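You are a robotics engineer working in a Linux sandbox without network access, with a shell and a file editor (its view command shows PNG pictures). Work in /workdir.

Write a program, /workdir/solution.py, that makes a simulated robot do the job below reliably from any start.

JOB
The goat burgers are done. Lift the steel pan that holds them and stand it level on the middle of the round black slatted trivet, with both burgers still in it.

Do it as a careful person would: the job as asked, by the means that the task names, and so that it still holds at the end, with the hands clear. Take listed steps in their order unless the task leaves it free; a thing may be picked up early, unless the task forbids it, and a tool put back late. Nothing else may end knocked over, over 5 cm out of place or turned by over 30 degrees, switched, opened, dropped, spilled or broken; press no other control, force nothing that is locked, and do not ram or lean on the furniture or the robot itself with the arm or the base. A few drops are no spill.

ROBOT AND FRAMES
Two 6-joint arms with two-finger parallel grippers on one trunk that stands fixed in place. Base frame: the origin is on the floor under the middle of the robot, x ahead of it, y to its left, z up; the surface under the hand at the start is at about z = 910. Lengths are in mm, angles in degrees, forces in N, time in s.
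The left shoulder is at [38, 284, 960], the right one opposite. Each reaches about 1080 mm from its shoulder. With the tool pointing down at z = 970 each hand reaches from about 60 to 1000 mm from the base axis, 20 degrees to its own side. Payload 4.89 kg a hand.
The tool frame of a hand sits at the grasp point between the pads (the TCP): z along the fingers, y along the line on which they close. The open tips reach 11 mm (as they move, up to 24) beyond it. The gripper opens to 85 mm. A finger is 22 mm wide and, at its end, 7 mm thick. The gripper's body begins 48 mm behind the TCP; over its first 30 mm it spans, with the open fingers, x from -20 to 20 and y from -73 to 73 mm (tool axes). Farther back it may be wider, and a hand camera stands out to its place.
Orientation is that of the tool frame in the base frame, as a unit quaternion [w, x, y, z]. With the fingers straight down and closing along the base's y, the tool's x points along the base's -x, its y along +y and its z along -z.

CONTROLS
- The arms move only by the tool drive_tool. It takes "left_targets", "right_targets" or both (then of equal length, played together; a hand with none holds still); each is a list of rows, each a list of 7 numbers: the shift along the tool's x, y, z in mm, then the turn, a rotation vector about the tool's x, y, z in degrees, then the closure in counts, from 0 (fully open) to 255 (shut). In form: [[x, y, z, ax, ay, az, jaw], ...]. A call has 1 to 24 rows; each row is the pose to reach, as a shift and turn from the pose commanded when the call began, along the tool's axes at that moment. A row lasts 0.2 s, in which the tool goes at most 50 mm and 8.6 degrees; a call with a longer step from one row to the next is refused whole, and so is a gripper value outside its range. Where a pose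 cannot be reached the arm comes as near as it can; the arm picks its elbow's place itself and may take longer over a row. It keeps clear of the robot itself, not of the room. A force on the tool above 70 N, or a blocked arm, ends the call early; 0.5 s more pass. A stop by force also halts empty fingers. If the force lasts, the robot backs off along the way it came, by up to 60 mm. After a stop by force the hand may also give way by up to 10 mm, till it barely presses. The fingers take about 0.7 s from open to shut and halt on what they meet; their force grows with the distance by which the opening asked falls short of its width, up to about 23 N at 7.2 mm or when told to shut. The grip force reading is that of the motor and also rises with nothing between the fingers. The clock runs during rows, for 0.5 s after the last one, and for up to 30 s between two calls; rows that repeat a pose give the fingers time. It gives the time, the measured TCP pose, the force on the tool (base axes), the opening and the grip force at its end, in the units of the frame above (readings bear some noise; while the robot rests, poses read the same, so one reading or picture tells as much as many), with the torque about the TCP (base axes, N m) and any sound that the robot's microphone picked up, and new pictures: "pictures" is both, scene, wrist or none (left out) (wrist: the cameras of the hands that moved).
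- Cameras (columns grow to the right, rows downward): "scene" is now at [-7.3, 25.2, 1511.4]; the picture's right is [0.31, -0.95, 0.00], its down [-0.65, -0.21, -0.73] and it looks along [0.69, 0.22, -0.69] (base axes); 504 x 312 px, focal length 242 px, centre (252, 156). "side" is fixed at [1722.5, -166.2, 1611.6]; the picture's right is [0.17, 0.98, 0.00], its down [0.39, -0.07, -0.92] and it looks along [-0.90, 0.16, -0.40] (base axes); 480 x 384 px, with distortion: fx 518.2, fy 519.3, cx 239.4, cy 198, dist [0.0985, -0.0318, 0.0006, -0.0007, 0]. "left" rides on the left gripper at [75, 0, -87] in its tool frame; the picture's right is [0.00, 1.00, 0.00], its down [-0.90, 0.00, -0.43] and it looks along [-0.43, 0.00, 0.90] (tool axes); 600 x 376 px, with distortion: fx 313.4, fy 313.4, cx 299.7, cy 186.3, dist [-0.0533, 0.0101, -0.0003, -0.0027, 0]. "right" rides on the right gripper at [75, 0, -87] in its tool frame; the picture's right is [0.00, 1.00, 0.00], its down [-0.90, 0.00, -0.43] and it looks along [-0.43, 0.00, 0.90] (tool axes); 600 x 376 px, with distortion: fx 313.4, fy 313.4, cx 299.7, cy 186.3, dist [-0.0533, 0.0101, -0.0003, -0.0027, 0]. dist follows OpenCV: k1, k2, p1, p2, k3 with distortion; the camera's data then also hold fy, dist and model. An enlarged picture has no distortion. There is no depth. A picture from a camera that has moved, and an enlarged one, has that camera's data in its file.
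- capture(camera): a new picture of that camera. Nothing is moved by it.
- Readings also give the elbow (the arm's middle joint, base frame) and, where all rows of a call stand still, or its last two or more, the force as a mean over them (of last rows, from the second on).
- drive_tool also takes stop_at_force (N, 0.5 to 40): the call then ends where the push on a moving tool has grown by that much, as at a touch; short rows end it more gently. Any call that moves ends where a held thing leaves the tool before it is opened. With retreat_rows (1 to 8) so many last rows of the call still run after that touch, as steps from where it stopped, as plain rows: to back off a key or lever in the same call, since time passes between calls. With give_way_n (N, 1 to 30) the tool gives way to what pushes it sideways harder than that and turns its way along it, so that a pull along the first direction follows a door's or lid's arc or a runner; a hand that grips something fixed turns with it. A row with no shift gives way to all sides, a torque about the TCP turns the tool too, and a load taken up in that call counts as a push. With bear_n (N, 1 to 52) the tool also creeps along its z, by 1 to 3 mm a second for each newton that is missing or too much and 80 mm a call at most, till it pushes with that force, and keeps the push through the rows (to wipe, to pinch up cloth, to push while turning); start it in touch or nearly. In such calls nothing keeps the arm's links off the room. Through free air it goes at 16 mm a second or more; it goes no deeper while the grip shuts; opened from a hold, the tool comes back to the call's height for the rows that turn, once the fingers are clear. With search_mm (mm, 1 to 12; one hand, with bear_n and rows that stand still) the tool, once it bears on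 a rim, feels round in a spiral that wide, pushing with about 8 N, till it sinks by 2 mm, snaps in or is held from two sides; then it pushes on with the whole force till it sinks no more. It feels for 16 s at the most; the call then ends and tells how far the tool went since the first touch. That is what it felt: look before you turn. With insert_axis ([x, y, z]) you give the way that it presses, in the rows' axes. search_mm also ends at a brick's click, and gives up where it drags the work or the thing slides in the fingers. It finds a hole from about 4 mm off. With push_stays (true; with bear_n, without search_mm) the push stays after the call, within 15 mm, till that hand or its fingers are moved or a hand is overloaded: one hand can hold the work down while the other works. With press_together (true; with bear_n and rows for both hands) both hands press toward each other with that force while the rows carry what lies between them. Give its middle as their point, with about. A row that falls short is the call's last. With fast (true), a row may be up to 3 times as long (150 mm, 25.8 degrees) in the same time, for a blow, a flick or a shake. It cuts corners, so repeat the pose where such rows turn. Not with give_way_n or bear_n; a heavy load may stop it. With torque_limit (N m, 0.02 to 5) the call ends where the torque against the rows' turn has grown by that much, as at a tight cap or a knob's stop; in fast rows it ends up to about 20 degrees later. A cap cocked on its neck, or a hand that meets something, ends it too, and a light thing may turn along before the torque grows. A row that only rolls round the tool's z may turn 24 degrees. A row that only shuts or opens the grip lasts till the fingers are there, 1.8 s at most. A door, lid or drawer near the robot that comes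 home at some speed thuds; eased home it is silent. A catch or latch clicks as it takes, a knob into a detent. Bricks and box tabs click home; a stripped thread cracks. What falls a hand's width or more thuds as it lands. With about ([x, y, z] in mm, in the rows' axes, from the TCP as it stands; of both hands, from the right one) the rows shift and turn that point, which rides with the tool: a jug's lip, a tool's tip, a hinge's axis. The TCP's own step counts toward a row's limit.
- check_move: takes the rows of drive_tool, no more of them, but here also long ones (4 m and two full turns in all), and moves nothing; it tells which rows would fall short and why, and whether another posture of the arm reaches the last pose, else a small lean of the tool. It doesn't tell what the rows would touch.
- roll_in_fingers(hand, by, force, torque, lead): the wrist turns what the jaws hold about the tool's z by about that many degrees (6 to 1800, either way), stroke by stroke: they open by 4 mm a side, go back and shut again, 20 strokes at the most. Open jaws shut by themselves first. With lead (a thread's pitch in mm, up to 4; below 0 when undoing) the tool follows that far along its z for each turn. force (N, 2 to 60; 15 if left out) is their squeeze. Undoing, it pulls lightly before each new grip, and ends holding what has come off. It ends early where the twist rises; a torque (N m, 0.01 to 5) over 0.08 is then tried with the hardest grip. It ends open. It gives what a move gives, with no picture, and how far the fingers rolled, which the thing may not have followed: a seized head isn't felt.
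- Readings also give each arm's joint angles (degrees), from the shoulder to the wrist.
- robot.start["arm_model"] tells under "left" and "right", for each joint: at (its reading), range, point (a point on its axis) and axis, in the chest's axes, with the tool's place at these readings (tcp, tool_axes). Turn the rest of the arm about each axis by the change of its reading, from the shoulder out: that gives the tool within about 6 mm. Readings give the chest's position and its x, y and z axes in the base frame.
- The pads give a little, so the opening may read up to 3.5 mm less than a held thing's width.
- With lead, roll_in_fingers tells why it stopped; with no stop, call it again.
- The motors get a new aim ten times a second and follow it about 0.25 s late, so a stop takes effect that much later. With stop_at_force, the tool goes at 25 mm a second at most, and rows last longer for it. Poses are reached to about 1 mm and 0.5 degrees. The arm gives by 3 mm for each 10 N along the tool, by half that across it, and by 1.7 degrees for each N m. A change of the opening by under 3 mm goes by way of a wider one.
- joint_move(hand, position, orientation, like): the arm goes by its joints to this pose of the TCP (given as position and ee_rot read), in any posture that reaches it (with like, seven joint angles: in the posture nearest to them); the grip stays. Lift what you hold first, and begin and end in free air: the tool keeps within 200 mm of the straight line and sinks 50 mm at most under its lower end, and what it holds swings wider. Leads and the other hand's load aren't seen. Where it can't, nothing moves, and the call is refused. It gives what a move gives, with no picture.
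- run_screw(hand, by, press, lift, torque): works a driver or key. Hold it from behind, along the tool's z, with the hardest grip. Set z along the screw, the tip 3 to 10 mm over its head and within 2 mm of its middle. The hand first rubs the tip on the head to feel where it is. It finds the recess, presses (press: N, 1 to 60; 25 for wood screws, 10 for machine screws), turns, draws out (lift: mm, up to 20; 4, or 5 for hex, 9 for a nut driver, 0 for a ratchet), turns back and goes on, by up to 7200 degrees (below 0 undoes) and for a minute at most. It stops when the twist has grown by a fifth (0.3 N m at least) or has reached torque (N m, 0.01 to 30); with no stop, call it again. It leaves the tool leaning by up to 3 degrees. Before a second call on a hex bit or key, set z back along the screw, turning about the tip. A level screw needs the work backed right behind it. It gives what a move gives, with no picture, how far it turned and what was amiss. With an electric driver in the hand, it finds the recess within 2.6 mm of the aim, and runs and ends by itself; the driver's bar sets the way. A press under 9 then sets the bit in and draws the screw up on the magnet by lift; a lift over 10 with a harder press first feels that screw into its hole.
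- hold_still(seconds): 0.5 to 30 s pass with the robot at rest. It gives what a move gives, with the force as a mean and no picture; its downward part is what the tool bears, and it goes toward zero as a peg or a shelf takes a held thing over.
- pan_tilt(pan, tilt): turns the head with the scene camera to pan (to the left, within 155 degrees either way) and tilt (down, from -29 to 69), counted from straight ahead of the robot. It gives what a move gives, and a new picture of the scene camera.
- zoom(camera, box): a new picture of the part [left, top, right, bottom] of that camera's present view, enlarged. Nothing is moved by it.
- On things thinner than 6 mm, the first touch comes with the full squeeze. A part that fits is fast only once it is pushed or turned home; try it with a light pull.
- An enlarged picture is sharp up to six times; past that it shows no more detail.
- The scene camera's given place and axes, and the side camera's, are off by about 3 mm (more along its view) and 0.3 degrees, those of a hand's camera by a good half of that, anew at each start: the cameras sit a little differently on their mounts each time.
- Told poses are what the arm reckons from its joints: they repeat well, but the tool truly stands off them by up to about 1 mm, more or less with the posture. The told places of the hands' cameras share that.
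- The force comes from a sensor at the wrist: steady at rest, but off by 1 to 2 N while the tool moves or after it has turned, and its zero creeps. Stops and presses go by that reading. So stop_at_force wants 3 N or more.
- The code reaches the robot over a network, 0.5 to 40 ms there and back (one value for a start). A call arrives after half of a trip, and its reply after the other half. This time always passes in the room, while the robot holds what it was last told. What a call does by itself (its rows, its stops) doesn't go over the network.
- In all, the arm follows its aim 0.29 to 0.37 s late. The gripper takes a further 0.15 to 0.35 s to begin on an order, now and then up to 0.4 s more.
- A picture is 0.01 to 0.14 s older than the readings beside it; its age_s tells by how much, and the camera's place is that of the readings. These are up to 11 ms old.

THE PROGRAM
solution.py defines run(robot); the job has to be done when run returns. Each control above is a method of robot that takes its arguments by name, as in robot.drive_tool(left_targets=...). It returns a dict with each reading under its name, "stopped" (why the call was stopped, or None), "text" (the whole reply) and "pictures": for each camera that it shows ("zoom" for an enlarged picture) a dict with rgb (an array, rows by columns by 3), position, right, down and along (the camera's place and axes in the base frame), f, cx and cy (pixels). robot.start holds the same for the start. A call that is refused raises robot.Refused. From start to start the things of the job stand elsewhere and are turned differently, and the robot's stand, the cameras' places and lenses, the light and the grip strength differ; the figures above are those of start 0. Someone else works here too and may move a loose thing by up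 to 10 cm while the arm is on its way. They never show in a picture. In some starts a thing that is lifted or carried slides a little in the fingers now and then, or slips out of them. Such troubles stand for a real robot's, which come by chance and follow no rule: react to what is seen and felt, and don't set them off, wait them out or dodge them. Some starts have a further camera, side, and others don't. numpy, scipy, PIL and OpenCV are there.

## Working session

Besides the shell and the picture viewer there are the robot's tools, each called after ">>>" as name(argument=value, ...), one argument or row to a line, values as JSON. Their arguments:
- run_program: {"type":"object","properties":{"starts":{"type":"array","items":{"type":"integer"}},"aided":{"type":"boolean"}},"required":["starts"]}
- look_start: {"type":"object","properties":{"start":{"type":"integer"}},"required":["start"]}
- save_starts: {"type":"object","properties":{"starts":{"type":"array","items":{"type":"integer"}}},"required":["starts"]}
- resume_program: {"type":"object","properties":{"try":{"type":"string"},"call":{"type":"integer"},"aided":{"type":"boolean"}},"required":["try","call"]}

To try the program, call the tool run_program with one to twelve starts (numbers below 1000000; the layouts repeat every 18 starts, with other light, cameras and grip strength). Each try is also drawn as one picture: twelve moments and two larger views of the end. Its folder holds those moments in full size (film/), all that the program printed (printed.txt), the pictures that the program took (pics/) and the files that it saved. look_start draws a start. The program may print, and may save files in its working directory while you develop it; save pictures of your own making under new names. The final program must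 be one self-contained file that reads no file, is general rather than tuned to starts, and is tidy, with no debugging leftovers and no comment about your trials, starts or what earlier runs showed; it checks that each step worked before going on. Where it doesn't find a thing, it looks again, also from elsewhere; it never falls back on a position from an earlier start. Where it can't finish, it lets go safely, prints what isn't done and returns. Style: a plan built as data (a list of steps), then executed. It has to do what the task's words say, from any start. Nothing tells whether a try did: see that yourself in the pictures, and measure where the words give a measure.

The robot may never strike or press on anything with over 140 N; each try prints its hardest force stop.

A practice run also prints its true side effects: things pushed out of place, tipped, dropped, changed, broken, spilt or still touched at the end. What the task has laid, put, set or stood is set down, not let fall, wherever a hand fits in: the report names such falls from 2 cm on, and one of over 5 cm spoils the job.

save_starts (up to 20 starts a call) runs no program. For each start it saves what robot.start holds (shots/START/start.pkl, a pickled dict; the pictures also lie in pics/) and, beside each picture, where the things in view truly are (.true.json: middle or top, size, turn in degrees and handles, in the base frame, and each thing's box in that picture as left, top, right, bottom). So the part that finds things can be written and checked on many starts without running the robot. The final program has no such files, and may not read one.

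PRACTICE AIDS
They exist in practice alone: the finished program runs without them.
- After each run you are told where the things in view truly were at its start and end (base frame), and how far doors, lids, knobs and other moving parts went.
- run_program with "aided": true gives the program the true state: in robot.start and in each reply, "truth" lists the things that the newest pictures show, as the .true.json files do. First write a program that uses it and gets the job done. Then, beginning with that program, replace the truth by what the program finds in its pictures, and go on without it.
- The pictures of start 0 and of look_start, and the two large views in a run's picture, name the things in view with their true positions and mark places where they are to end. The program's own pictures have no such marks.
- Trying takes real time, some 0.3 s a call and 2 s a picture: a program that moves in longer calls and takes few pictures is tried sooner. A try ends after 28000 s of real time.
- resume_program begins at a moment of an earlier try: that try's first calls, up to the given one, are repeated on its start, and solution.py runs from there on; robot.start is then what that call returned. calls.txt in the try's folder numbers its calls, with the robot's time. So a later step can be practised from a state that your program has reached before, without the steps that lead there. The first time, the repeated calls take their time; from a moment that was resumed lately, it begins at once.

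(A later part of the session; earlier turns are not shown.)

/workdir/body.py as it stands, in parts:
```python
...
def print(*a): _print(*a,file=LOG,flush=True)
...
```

```bash
cd /workdir && cat > chk.py <<'E'
import numpy as np,sys
rows={30:(630,1,105,658,-118),31:(460,65,105,492,-54),32:(459,-19,105,490,-137),33:(586,-171,105,620,-288),34:(574,-113,104,607,-233),35:(566,-33,104,599,-151),36:(503,-116,104,533,-236),37:(564,-178,105,597,-297),38:(488,3,105,518,-112),39:(513,-129,104,545,-249),40:(549,-39,105,582,-159),41:(515,-49,104,544,-168)}
for s,(x,y,a,tx,ty) in rows.items():
    c=np.array([x,y])-122.5*np.array([np.cos(np.radians(a)),np.sin(np.radians(a))])
    print(s,round(float(np.hypot(c[0]-tx,c[1]-ty)),1))
E
python chk.py; sed -n 330,959p solution.py
```

```text
30 3.8
31 0.7
32 0.8
33 2.7
34 3.6
35 3.5
36 1.2
37 1.5
38 3.7
39 2.6
40 2.1
41 0.7
    cover = cv2.filter2D(meat.reshape(len(span), -1), -1, disc / disc.sum(), borderType=cv2.BORDER_CONSTANT).ravel()
    return int((cover[best_apart(points, cover, 2, 1.7 * BURGER_RADIUS)] > 0.4).sum())


# ---------------------------------------------------------------- finding the trivet

def hidden_by_pan(view, pan, points):
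    """Which points the pan's bowl hides from the camera."""
    to_pan = np.linalg.inv(pan)
    eye, local = placed(to_pan, view.position[None])[0], placed(to_pan, points)
    hidden = np.zeros(points.shape[:-1], bool)
    for height, radius in ((0.0, BASE_RADIUS), (RIM_HEIGHT / 3, WALL_RADIUS), (RIM_HEIGHT, RIM_RADIUS)):
        crossing = eye + (local - eye) * ((height - eye[2]) / (local[..., 2] - eye[2]))[..., None]
        hidden |= np.hypot(crossing[..., 0], crossing[..., 1]) < radius + 7
    return hidden


def ring_contrast(view, tops, gap, pan):
    """Round each place: how much darker it is `gap` inside the trivet's outline than outside, and where that shows."""
    out = circle(60)
    bar = tops[:, None] + out * (TRIVET_RADIUS - TRIVET_BAR) - UP * TRIVET_BAR
    side = unit(np.cross(bar - view.position, np.cross(UP, out)))
    inner, outer = view.project(bar + side * (TRIVET_BAR - gap)), view.project(bar + side * (TRIVET_BAR + gap))
    visible = view.shows(inner) & view.shows(outer) & ~hidden_by_pan(view, pan, bar)
    return (sample(view.log_grey, outer) - sample(view.log_grey, inner)) * visible, visible


def slat_strength(view, top, pan):
    """The depth, in log brightness, of the strongest slat-like stripes on the visible part of the disc."""
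    span = np.arange(-75.0, 76.0, 3.0)
    points = grid(span, span, [0.0])
    points = top + points[np.linalg.norm(points, axis=-1) < TRIVET_RADIUS - 14]
    points = points[view.shows(view.project(points)) & ~hidden_by_pan(view, pan, points)]
    if len(points) < 300:
        return 0.0
    grey = sample(view.log_grey, view.project(points))
    waves = (circle(120)[:60, None] * 2 * np.pi / np.arange(17.0, 28.0)[:, None]).reshape(-1, 3)
    return float(2 * np.abs(np.exp(1j * waves @ points.T) @ (grey - grey.mean())).max() / len(points))


def fit_trivet(view, area, pan, least_arc=0.65):
    """The middle of the top of the best dark disc of the trivet's size in the area, and its support.

    The support is the share of its visible outline, or of `least_arc` of it, that the picture confirms.
    """
    tops = grid(np.arange(*area[0], 5), np.arange(*area[1], 5), [COUNTER_Z + TRIVET_HEIGHT])
    contrast, visible = ring_contrast(view, tops, 4.5, pan)
    scores = (np.clip(contrast, -0.4, 0.4) - 0.15 * visible).sum(-1)
    fits = []
    for top in tops[best_apart(tops, scores, 4, 25)]:
        for step, gap in ((1.2, 2.5), (0.4, 1.5)):
            near = top + grid(np.arange(-5, 6) * step, np.arange(-5, 6) * step, [0.0])
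            contrast, visible = ring_contrast(view, near, gap, pan)
            top = near[(np.tanh(contrast) * visible.all(0)).sum(-1).argmax()]
        contrast, visible = ring_contrast(view, top[None], 3.0, pan)
        fits.append((top, float(np.clip(contrast / 0.2, -1, 1).sum() / max(visible.sum(), least_arc * visible.size))))
    return max(fits, key=lambda fit: fit[1])


def spot_trivet(view, area, pan):
    """The middle of the trivet's top if both its outline and its slats show in the area, else None."""
    top, support = fit_trivet(view, area, pan)
    return top if support >= TRIVET_SUPPORT and slat_strength(view, top, pan) >= SLAT_STRENGTH else None


# ---------------------------------------------------------------- the robot

class Setback(Exception):
    """A step did not work; `resume` names the step to go on from, if not the plan's own choice."""

    def __init__(self, reason, resume=None):
        super().__init__(reason)
        self.resume = resume


def row_parts(moves, pace, eased=True):
    """Fractions of the way, one a row, that keep every (from, to) move within the pace."""
    rows = max(np.linalg.norm(amount) / most for a, b in moves for amount, most in zip(difference(a, b), pace))
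    count = max(2, int(np.ceil(rows * (1.5 if eased else 1.0))))
    parts = np.arange(1, count + 1) / count
    return parts * parts * (3 - 2 * parts) if eased else parts


class Rig:
    """The robot's controls in terms of base-frame poses, with its latest readings."""

    def __init__(self, robot):
        self.robot = robot
        self.readings = dict(robot.start)
        self.scene = View(robot.start["pictures"]["scene"], 5.0)
        self.aim = {hand: self.pose(hand) for hand in HANDS}
        self.opening = {hand: 85.0 for hand in HANDS}

    def pose(self, hand):
        w, x, y, z = self.readings[hand + "_ee_rot"]
        return make_pose(self.readings[hand + "_position"], Rotation.from_quat([x, y, z, w]).as_matrix())

    def gap(self, hand):
        return self.readings[hand + "_finger_gap"]

    def load(self, hand):
        return -self.readings[hand + "_ft_force"][2]

    def rows(self, hand, poses):
        axes, jaw = self.aim[hand][:3, :3], round(255 * (1 - self.opening[hand] / 85.0))
        return [(np.array(difference(self.aim[hand], pose)) @ axes).ravel().tolist() + [jaw] for pose in poses]

    def reaches(self, hand, poses):
        return "fall short" not in self.robot.check_move(**{hand + "_targets": self.rows(hand, poses)})["text"]

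    def follow(self, paths, **options):
        """Drive each hand along its poses, one a row. Returns why the move was stopped, or None."""
        for first in range(0, max(map(len, paths.values())), 24):
            pieces = {hand: path[first:first + 24] for hand, path in paths.items()}
            targets = {hand + "_targets": self.rows(hand, piece) for hand, piece in pieces.items()}
            self.readings.update(self.robot.drive_tool(**targets, **options))
            stopped = self.readings["stopped"]
            for hand, piece in pieces.items():
                self.aim[hand] = self.stopping_point(hand, piece) if stopped else piece[-1]
            if stopped:
                return stopped
        return None

    def stopping_point(self, hand, path):
        """The pose on the path that the hand got to."""
        passed = [between(a, b, part) for a, b in zip([self.aim[hand]] + path, path) for part in np.linspace(0, 1, 21)]
        reached = self.pose(hand)[:3, 3]
        return min(passed, key=lambda pose: np.linalg.norm(pose[:3, 3] - reached))

    def move(self, goals, pace=FREE_PACE, **options):
        """Move hands straight to their goals, the empty ones from where they are measured to be."""
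        if not goals:
            return None
        for hand in filter(self.opening.get, goals):
            shift, rotation_vector = difference(self.aim[hand], self.pose(hand))
            self.aim[hand] = nudged(self.aim[hand], shift) if np.linalg.norm(rotation_vector) < 1.2 else self.pose(hand)
        parts = row_parts([(self.aim[hand], goal) for hand, goal in goals.items()], pace, eased=not options)
        return self.follow({hand: [between(self.aim[hand], goal, part) for part in parts]
                            for hand, goal in goals.items()}, **options)

    def set_fingers(self, openings):
        if openings:
            self.opening.update(openings)
            self.follow({hand: [self.aim[hand]] * 2 for hand in openings})

    def turn_head(self, pan, tilt):
        self.scene = View(self.robot.pan_tilt(pan=pan, tilt=tilt)["pictures"]["scene"], 5.0)
        return self.scene

    def hand_view(self, hand):
        picture = self.robot.capture(camera=hand)["pictures"][hand]
        return View(picture, 2.0, finger_outlines(self.pose(hand), self.gap(hand)))

    def close_up(self, middle, radius):
        """An enlarged scene picture of what lies within the radius of a point."""
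        size = np.array(self.scene.rgb.shape[1::-1])
        pixels = self.scene.project(middle + circle(16) * radius)
        low = np.clip(pixels.min(0), 0, size - 60)
        high = np.clip(pixels.max(0), low + 60, size)
        return View(self.robot.zoom(camera="scene", box=[int(v) for v in (*low, *high)])["pictures"]["zoom"], 5.0)


# ---------------------------------------------------------------- the job

def tool_pose(position, fingers, camera_side):
    z = unit(fingers)
    x = unit(camera_side - z * (camera_side @ z))
    return make_pose(position, np.column_stack([x, np.cross(z, x), z]))


def pointing_down(position):
    return tool_pose(position, -UP, -np.eye(3)[0])


def pan_shift(a, b):
    """How far the handle's middle or the far rim lie apart in two poses of the pan."""
    points = np.array([handle_axis(HANDLE_REACHES[0]), [-WALL_RADIUS, 0.0, RIM_HEIGHT]])
    return float(np.linalg.norm(placed(a, points) - placed(b, points), axis=-1).max())


def lowest_edge(pan):
    return pan[2, 3] - BASE_RADIUS * np.sin(np.radians(tilt_of(pan)))


def area_about(point, reach):
    return [(point[axis] - reach, point[axis] + reach + 1) for axis in (0, 1)]


class Job:
    """What is known of the pan and the trivet, and the moves that the steps are made of."""

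    def __init__(self, robot):
        self.rig = Rig(robot)
        self.pan = None                 # its pose as last seen
        self.support = 1.0              # of that sighting
        self.home = None                # its pose on the hob
        self.trivet = None              # the middle of its top as last seen
        self.scene_error = np.zeros(3)  # of the scene camera, at the trivet
        self.part = {}                  # hand -> "handle" or "rim"
        self.holding = {}               # hand -> its pose in the pan's frame when it took hold

    def free_hands(self):
        return [hand for hand in HANDS if hand not in self.holding]

    # Looking.

    def lookouts(self):
        """Sets of views of the counter: first from where the hands are, then from elsewhere."""
        for head, x, y in ((0, None, None), (0, 380, 260), (15, 560, 380), (-10, 480, 160)):
            if x is not None:
                self.raise_hands(COUNTER_Z + 300)
                self.rig.move({hand: pointing_down([x, y if hand == "left" else -y, COUNTER_Z + 400])
                               for hand in self.free_hands()})
            yield [self.rig.turn_head(head, 45)] + [self.rig.hand_view(hand) for hand in HANDS]

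    def pan_views(self):
        middle = placed(self.pan, np.array([[70.0, 0.0, RIM_HEIGHT]]))[0]
        return [self.rig.close_up(middle, 290)] + [self.rig.hand_view(hand) for hand in HANDS]

    def see_pan(self, views=None):
        """Fit the pan afresh: where it is expected, else shifted or tipped. Tells whether it was seen."""
        views = views or self.pan_views()
        pose, offsets = refine_pan(views, self.pan, level=False)
        support = pan_support(views, pose, offsets)
        if support < max(PAN_SUPPORT, self.support - 0.07) or pan_shift(pose, self.pan) > 4 or len(self.holding) < 2:
            searches = [(self.rig.pose(hand)[:3, 3], 6.0, 8.0) for hand in self.holding]
            if not self.holding:
                searches = [(self.pan[:3, 3], np.array([55.0, 55.0, 2.0]), np.array([0.5, 0.5, 10.0])),
                            (self.pan[:3, 3], 35.0, 9.0)]
            for pivot, shift, swing in searches:
                other, other_support = fit_pan(views, guesses_about(self.pan, pivot, shift, swing))
                if other_support > support + 0.02:
                    pose, support = other, other_support
        if support >= PAN_SUPPORT:
            self.pan, self.support = pose, support
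        return support >= PAN_SUPPORT

    def see_trivet(self, reach=130):
        """Look for the trivet round its last place, and follow it if it has been moved. Tells whether it was seen.

        Under the pan only its near edge shows, in shadow, which can confirm its place but not give a new one.
        """
        view = self.rig.close_up(self.trivet, reach + TRIVET_RADIUS)
        expected, pan = self.trivet + self.scene_error, nudged(self.pan, self.scene_error)
        top = spot_trivet(view, area_about(expected, reach), pan)
        if top is None:
            edge, support = fit_trivet(view, area_about(expected, 35), pan, least_arc=0.15)
            return support >= TRIVET_SUPPORT and flat_distance(edge, expected) < 14
        if flat_distance(top, expected) > 4:
            self.trivet = top - self.scene_error
        return True

    def in_place(self):
        return (flat_distance(self.pan[:3, 3], self.trivet) < CENTRED and tilt_of(self.pan) < LEVEL
                and abs(self.pan[2, 3] - self.trivet[2]) < RESTING)

    def standing(self):
        return (f"{flat_distance(self.pan[:3, 3], self.trivet):.0f} mm from the trivet's middle, "
                f"{self.pan[2, 3] - self.trivet[2]:+.0f} mm from its top and tilted by {tilt_of(self.pan):.1f} degrees")

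    # Gripping.

    def grasp_choices(self, hand):
        """Tool poses, best first, in which this hand takes its part of the pan."""
        if self.part[hand] == "handle":
            poses = [self.pan @ tool_pose(handle_axis(reach) - UP * GRIP_DEPTH, -UP, np.eye(3)[0])
                     for reach in HANDLE_REACHES]
            lacking = [self.home[2, 3] + HOB_ROOM - pose[2, 3] for pose in poses]
            return [nudged(pose, UP * max(lack, 0.0)) for pose, lack in zip(poses, lacking) if lack < 8]
        shoulder = np.array([38.0, 284.0 if hand == "left" else -284.0, 960.0])
        inward = np.eye(3)[1] * np.copysign(1.0, (shoulder - self.pan[:3, 3]) @ self.pan[:3, 1])
        return [self.pan @ tool_pose([-WALL_RADIUS, 0.0, RIM_HEIGHT - GRIP_DEPTH],
                                     -UP - inward * np.tan(np.radians(lean)), inward) for lean in RIM_LEANS]

    def above(self, pose, height=HOVER):
        return nudged(pose, self.pan[:3, 2] * height)

    def grasps(self):
        """For each free hand, the best grasp that it reaches with room to spare."""
        chosen = {}
        for hand in self.free_hands():
            chosen[hand] = next((pose for pose in self.grasp_choices(hand) if self.rig.reaches(
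                hand, [nudged(self.above(pose), 30 * unit(pose[:3, 3] * (1, 1, 0))), self.above(pose), pose])), None)
            if chosen[hand] is None:
                raise Setback(f"the {hand} hand cannot reach the pan's {self.part[hand]}")
        return chosen

    def slide(self, hand):
        """How far the pan hangs lower in this hand's fingers than it should."""
        tcp = (np.linalg.inv(self.pan) @ self.rig.pose(hand))[:3, 3]
        return tcp[2] + GRIP_DEPTH - (handle_axis(tcp[0])[2] if self.part[hand] == "handle" else RIM_HEIGHT)

    def pinches(self, hand):
        least, most = HELD_GAP[self.part[hand]]
        return least < self.rig.gap(hand) < most

    def raise_hands(self, height):
        self.rig.move({hand: nudged(self.rig.aim[hand], UP * (height - self.rig.aim[hand][2, 3]))
                       for hand in self.free_hands() if self.rig.aim[hand][2, 3] < height - 5})

    def release(self, hands):
        """Open these hands and draw them up off the pan."""
        hands = sorted(hands)
        self.rig.set_fingers({hand: OPENING[self.part[hand]] for hand in hands})
        if any(map(self.pinches, hands)):
            raise Setback("the fingers do not open")
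        self.holding = {hand: grip for hand, grip in self.holding.items() if hand not in hands}
        self.rig.move({hand: self.above(self.rig.aim[hand]) for hand in hands}, CARRY_PACE)

    def check_hold(self):
        """See how the pan hangs, and withdraw any hand that has lost it."""
        lost = [hand for hand in self.holding if not self.pinches(hand)]
        if not lost:
            self.see_pan()
            lost = [hand for hand in self.holding if self.slide(hand) > LOST_SLIDE]
        if lost:
            self.release(lost)
            raise Setback(f"the pan is out of the {' and the '.join(sorted(lost))} hand", "find pan")

    # Carrying.

    def move_pan(self, goal, pace=CARRY_PACE, **options):
        """Move the held pan straight to the goal, undoing any dip that it has taken in the fingers."""
        start, hands = self.pan, sorted(self.holding)
        grips = {hand: np.linalg.inv(start) @ self.rig.aim[hand] for hand in hands}
        dips = {hand: difference(grips[hand], self.holding[hand])[1] * (0, 1, 0) for hand in hands}

        def tool(hand, part):
            return between(start, goal, part) @ nudged(grips[hand], 0.0, dips[hand] * part)

        def miss(part):
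            return sum(np.linalg.norm((tool(hand, part) - self.rig.aim[hand])[:3, 3]) for hand in hands)

        parts = row_parts([(tool(hand, 0), tool(hand, 1)) for hand in hands], pace, eased=not options)
        stopped = self.rig.follow({hand: [tool(hand, part) for part in parts] for hand in hands}, **options)
        self.pan = between(start, goal, min(np.linspace(0, 1, 51), key=miss)) if stopped else goal
        return stopped

    def carried(self, place, heading):
        return level_pose([place[0], place[1], self.home[2, 3] + CARRY_CLEARANCE], heading)

    def over_home(self):
        return self.carried(self.home[:3, 3], heading_of(self.home))

    def over_trivet(self):
        """Over the trivet, with the handle along the counter on the side of the hand that holds it."""
        return self.carried(self.trivet, 105.0 if self.part["left"] == "handle" else -105.0)

    def raise_pan(self):
        self.move_pan(self.carried(self.pan[:3, 3], heading_of(self.pan)), LIFT_PACE)
        self.check_hold()

    def hold_level(self):
        """See to it that the pan hangs level at the carrying height."""
        for _ in range(4):
            if self.pan[2, 3] > self.over_home()[2, 3] - 7 and tilt_of(self.pan) < LEVEL:
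                return
            self.raise_pan()
        raise Setback("the pan does not come up level", "empty hands")

    def carry_leg(self, goal):
        """Carry the pan one leg toward the goal. Tells whether that was the last."""
        self.hold_level()
        legs = max(1, int(np.ceil(flat_distance(self.pan[:3, 3], goal[:3, 3]) / CARRY_LEG)))
        stopped = self.move_pan(between(self.pan, goal, 1 / legs))
        self.check_hold()
        if stopped:
            raise Setback(f"the carry was stopped ({stopped})", "lift")
        return legs == 1

    def carry_home(self):
        for _ in range(12):
            if flat_distance(self.pan[:3, 3], self.home[:3, 3]) < 20:
                return
            self.carry_leg(self.over_home())
        raise Setback("the pan does not follow the hands", "empty hands")

    def check_slide(self):
        """If the pan has sunk in the fingers and the hob is nearer than the trivet, go back for a new grip."""
        place = self.pan[:3, 3]
        if (max(map(self.slide, HANDS)) > FIRM_SLIDE
                and flat_distance(place, self.home[:3, 3]) < flat_distance(place, self.trivet)):
            self.carry_home()
            raise Setback("the pan has slid in the fingers", "empty hands")

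    def uncover_trivet(self):
        """Carry the pan back toward the hob until the trivet shows."""
        for _ in range(12):
            at_home = self.carry_leg(self.over_home())
            if self.see_trivet(220):
                return
            if at_home:
                break
        self.trivet = None
        raise Setback("the trivet is no longer where it was", "empty hands")

    def lower(self, place):
        """Lower the pan onto this place by feel. Tells whether the hands were relieved of it there."""
        heading = heading_of(self.pan)
        if lowest_edge(self.pan) > place[2] + LANDING:
            stopped = self.move_pan(level_pose(place + LANDING * UP, heading), FEEL_PACE, stop_at_force=6)
            self.check_hold()
            if stopped:
                return False
        if tilt_of(self.pan) > 1.5:
            height = max(lowest_edge(self.pan), place[2] + 4)
            self.move_pan(level_pose([place[0], place[1], height], heading), FEEL_PACE)
        borne = {hand: self.rig.load(hand) for hand in HANDS}
        self.move_pan(level_pose(place - 12 * UP, heading), LANDING_PACE, stop_at_force=5)
        for _ in range(10):
            relief = {hand: borne[hand] - self.rig.load(hand) for hand in HANDS if self.pinches(hand)}
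            bearing = [hand for hand in relief if relief[hand] < 5.0 and self.rig.load(hand) > 3.0]
            if not bearing or sum(relief.values()) > 25.0:
                return True
            self.rig.follow({hand: [nudged(self.rig.aim[hand], -1.2 * UP)] * 2 for hand in bearing})
        return False


# ---------------------------------------------------------------- the steps

def empty_hands(job):
    """Stand the pan, if held, back on the hob or else on what is under it, and take the hands clear."""
    if len(job.holding) == 2:
        try:
            job.carry_home()
            if job.lower(np.append(job.pan[:2, 3], job.home[2, 3])):
                job.release(job.holding)
        except Setback as setback:
            print(f"While putting the pan back, {setback}.")
    for _ in range(2):
        for hand in sorted(job.holding):
            drop = job.rig.aim[hand][2, 3] - COUNTER_Z - RIM_HEIGHT + GRIP_DEPTH
            job.rig.move({hand: nudged(job.rig.aim[hand], -UP * drop)}, FEEL_PACE, stop_at_force=4)
    job.release(job.holding)


def find_pan(job):
    """Find the pan, near where it last was or anywhere, and share it out between the hands."""
    if job.pan is None or not job.see_pan():
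        for views in job.lookouts():
            pose, support = fit_pan(views, guesses_anywhere(views))
            if support >= PAN_SUPPORT:
                job.pan = pose
            if job.pan is not None and job.see_pan():
                break
        else:
            raise Setback("the pan is not to be seen")
    if job.home is None:
        job.home = job.pan
    if not job.holding:
        job.part = dict(zip(HANDS, ("handle", "rim") if job.pan[1, 0] >= 0 else ("rim", "handle")))


def find_trivet(job):
    """Find the trivet, then look at it from a hand as well, which tells the scene camera's error."""
    if job.trivet is not None:
        return
    for views in job.lookouts():
        for view in views:
            top = spot_trivet(view, WORK_AREA, job.pan)
            if top is None:
                continue
            hand = "right" if top[1] < job.pan[1, 3] else "left"
            job.rig.move({hand: pointing_down(top + (-40.0, 0.0, 270.0))})
            close, far = (spot_trivet(other, area_about(top, 130), job.pan)
                          for other in (job.rig.hand_view(hand), job.rig.close_up(top, 220)))
            if close is not None and far is not None and flat_distance(close, far) < 25:
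                job.trivet = 0.6 * close + 0.4 * far
                job.scene_error = far - job.trivet
                return
    raise Setback("the trivet is not to be seen")


def free_handle(job):
    """If the pan hangs by its rim with the handle down on the hob, lower the rim so that the handle comes up."""
    hand = {part: hand for hand, part in job.part.items()}
    if list(job.holding) != [hand["rim"]] or len(job.grasp_choices(hand["handle"])) == len(HANDLE_REACHES):
        return
    heel = make_pose([BASE_RADIUS, 0.0, 0.0])
    for _ in range(3):
        level = level_pose((job.pan @ heel)[:3, 3], heading_of(job.pan)) @ np.linalg.inv(heel)
        job.move_pan(level, FEEL_PACE, stop_at_force=6)
        job.check_hold()
        if job.grasp_choices(hand["handle"]):
            return
    raise Setback("the handle lies too low for the fingers")


def hover(job):
    """Bring the free hands over their grasps, and follow the pan if it has been moved meanwhile."""
    for _ in range(4):
        expected = job.pan
        goals = {hand: job.above(pose) for hand, pose in job.grasps().items()}
        job.raise_hands(min(goal[2, 3] for goal in goals.values()))
        job.rig.opening.update({hand: OPENING[job.part[hand]] for hand in goals})
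        job.rig.move(goals)
        if not job.see_pan():
            raise Setback("the pan is no longer where it was")
        if pan_shift(expected, job.pan) < 10:
            return
    raise Setback("the pan does not keep still")


def grip(job):
    """Lower the open fingers round the handle and the rim by feel, look once more, and shut them."""
    expected, grasps = job.pan, job.grasps()
    stopped = job.rig.move(grasps, FEEL_PACE, stop_at_force=8)
    short = max(np.linalg.norm(difference(job.rig.pose(hand), pose)[0]) for hand, pose in grasps.items())
    if (stopped and short > 5) or not job.see_pan() or pan_shift(expected, job.pan) > 12:
        job.release(grasps)
        raise Setback("the fingers did not come round the pan")
    if not job.holding and tilt_of(expected) < LEVEL and abs(expected[2, 3] - job.home[2, 3]) < 12:
        job.home = expected
    job.rig.set_fingers({hand: 0.0 for hand in grasps})
    if not all(job.pinches(hand) for hand in grasps):
        job.release(grasps)
        raise Setback("the fingers did not shut on the pan")
    job.holding.update({hand: np.linalg.inv(expected) @ pose for hand, pose in grasps.items()})


def lift(job):
    """Lift the pan until it is seen to hang level, clear of the hob."""
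    job.raise_pan()
    job.check_slide()
    job.hold_level()


def carry(job):
    """Carry the pan in legs until it hangs over the trivet, watching the grips and the trivet."""
    rechecked = None
    for _ in range(14):
        job.check_slide()
        arrived = job.carry_leg(job.over_trivet())
        certain = job.see_trivet() or (rechecked is not None and flat_distance(rechecked, job.trivet) < 8)
        if arrived and not certain:
            rechecked = job.trivet
            job.uncover_trivet()
        elif arrived and flat_distance(job.pan[:3, 3], job.trivet) < 8:
            return
    raise Setback("the pan does not come to hang over the trivet")


def set_down(job):
    """Lower the pan until the trivet bears it, and see that it is in place before letting go."""
    if not job.lower(job.trivet):
        raise Setback("the trivet does not take the pan's weight")
    job.see_pan()
    if not job.in_place():
        job.check_hold()
        raise Setback(f"the pan came to rest {job.standing()}")


def let_go(job):
    job.release(job.holding)


def clear_hands(job):
    job.raise_hands(COUNTER_Z + 280)
    if min(job.rig.pose(hand)[2, 3] for hand in HANDS) < COUNTER_Z + 220:
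        raise Setback("the hands are not clear")


def check_pan(job):
    """With the hands clear, see that the pan stands level on the trivet's middle."""
    if not job.see_pan():
        raise Setback("the pan is not to be seen on the trivet")
    if not job.in_place():
        raise Setback(f"the pan stands {job.standing()}")


def check_burgers(job):
    for views in chain([job.pan_views()], job.lookouts()):
        if any(count_burgers(view, job.pan) == 2 for view in views):
            return
    raise Setback("two burgers are not to be seen in the pan")


# ---------------------------------------------------------------- the plan

Step = namedtuple("Step", "name action else_from setbacks")

PLAN = [
    Step("empty hands", empty_hands, "empty hands", 1),
    Step("find pan", find_pan, "empty hands", 2),
    Step("find trivet", find_trivet, "empty hands", 2),
    Step("free handle", free_handle, "empty hands", 2),
    Step("hover", hover, "empty hands", 3),
    Step("grip", grip, "empty hands", 4),
    Step("lift", lift, "empty hands", 8),
    Step("carry", carry, "empty hands", 10),
    Step("set down", set_down, "lift", 4),
    Step("let go", let_go, "let go", 1),
    Step("clear hands", clear_hands, "clear hands", 1),
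    Step("check pan", check_pan, "find pan", 2),
    Step("check burgers", check_burgers, "check burgers", 0),
]

RETREAT = [
    Step("empty hands", empty_hands, "empty hands", 1),
    Step("clear hands", clear_hands, "clear hands", 1),
]


def execute(plan, job):
    """Run the steps in order, going back after a setback. Returns what could not be done, or None."""
    names = [step.name for step in plan]
    allowed = {step.name: step.setbacks for step in plan}
    index = 0
    while index < len(plan):
        step = plan[index]
        try:
            step.action(job)
            index += 1
        except (Setback, job.rig.robot.Refused) as setback:
            allowed[step.name] -= 1
            if allowed[step.name] < 0:
                return f"at the step '{step.name}', {setback}"
            index = names.index(getattr(setback, "resume", None) or step.else_from)
            print(f"At the step '{step.name}', {setback}; going on from '{names[index]}'.")
    return None


def run(robot):
    job = Job(robot)
    failure = execute(PLAN, job)
    if failure:
        execute(RETREAT, job)
        print(f"Not done: the pan is not known to stand level on the trivet with both burgers; {failure}.")
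    else:
        print(f"Done: the pan stands {job.standing()}, with both burgers in it.")
```

View /workdir/runs/016_start37/film.png

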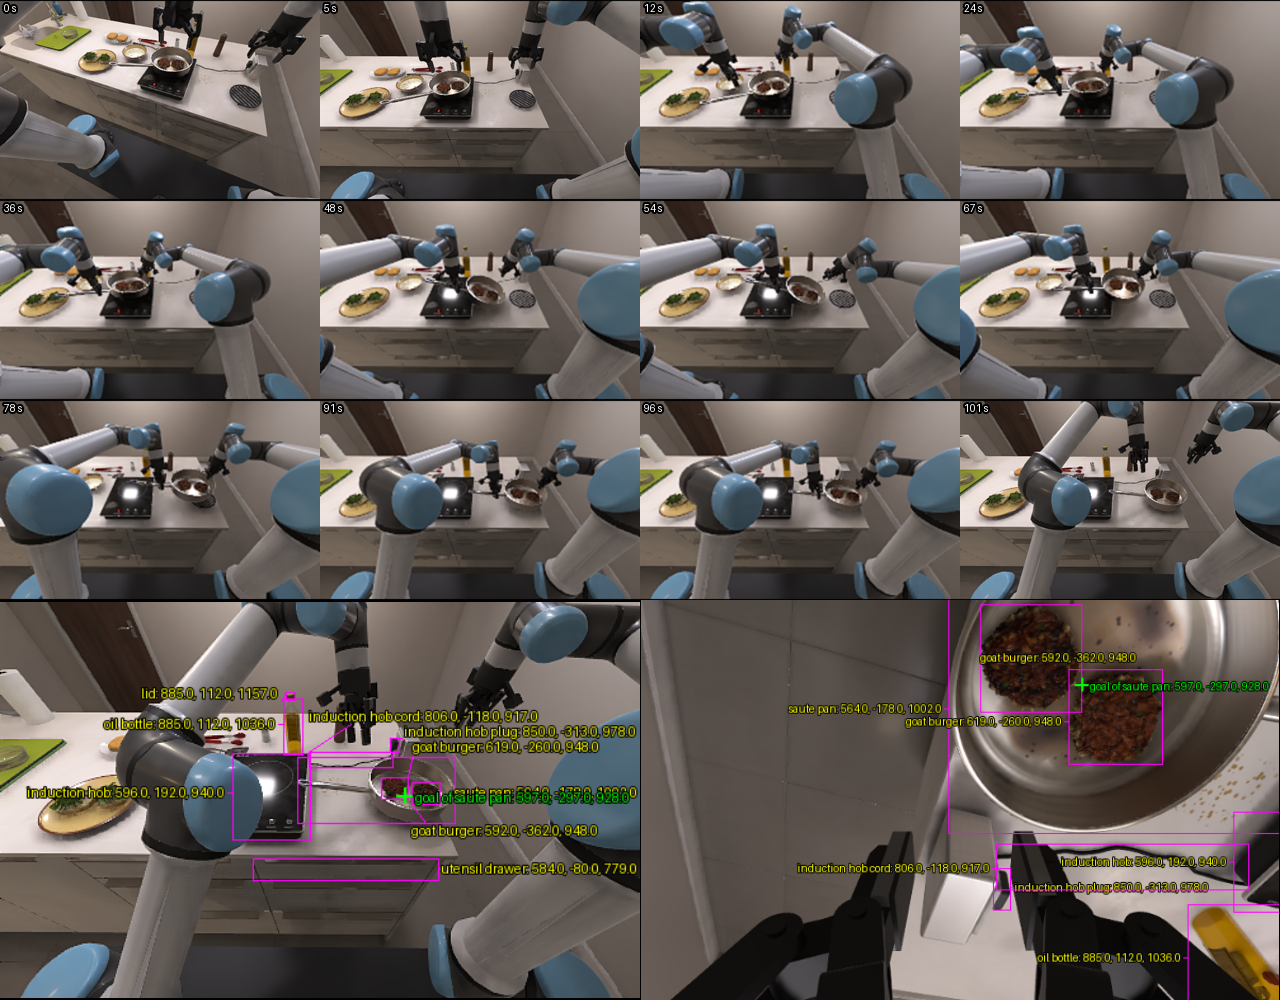

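```bash
cd /workdir && ls runs/016_start37/pics | grep png | head -20; sed -n 1,14p runs/016_start37/calls.txt | cut -c1-140
```

```text
000_left.png
000_right.png
000_scene.png
000_side.png
001_scene.png
002_left.png
003_right.png
004_zoom.png
005_left.png
006_right.png
007_scene.png
008_left.png
009_right.png
011_right.png
012_zoom.png
017_zoom.png
018_left.png
019_right.png
024_zoom.png
025_left.png
1 1.3 s pan_tilt
2 1.4 s capture
3 1.4 s capture
4 2.6 s zoom
5 2.7 s capture
6 2.7 s capture
7 5.1 s pan_tilt
8 5.2 s capture
9 5.2 s capture
10 7.5 s drive_tool
11 7.6 s capture
12 7.7 s zoom
13 7.9 s check_move
14 8.0 s check_move
```

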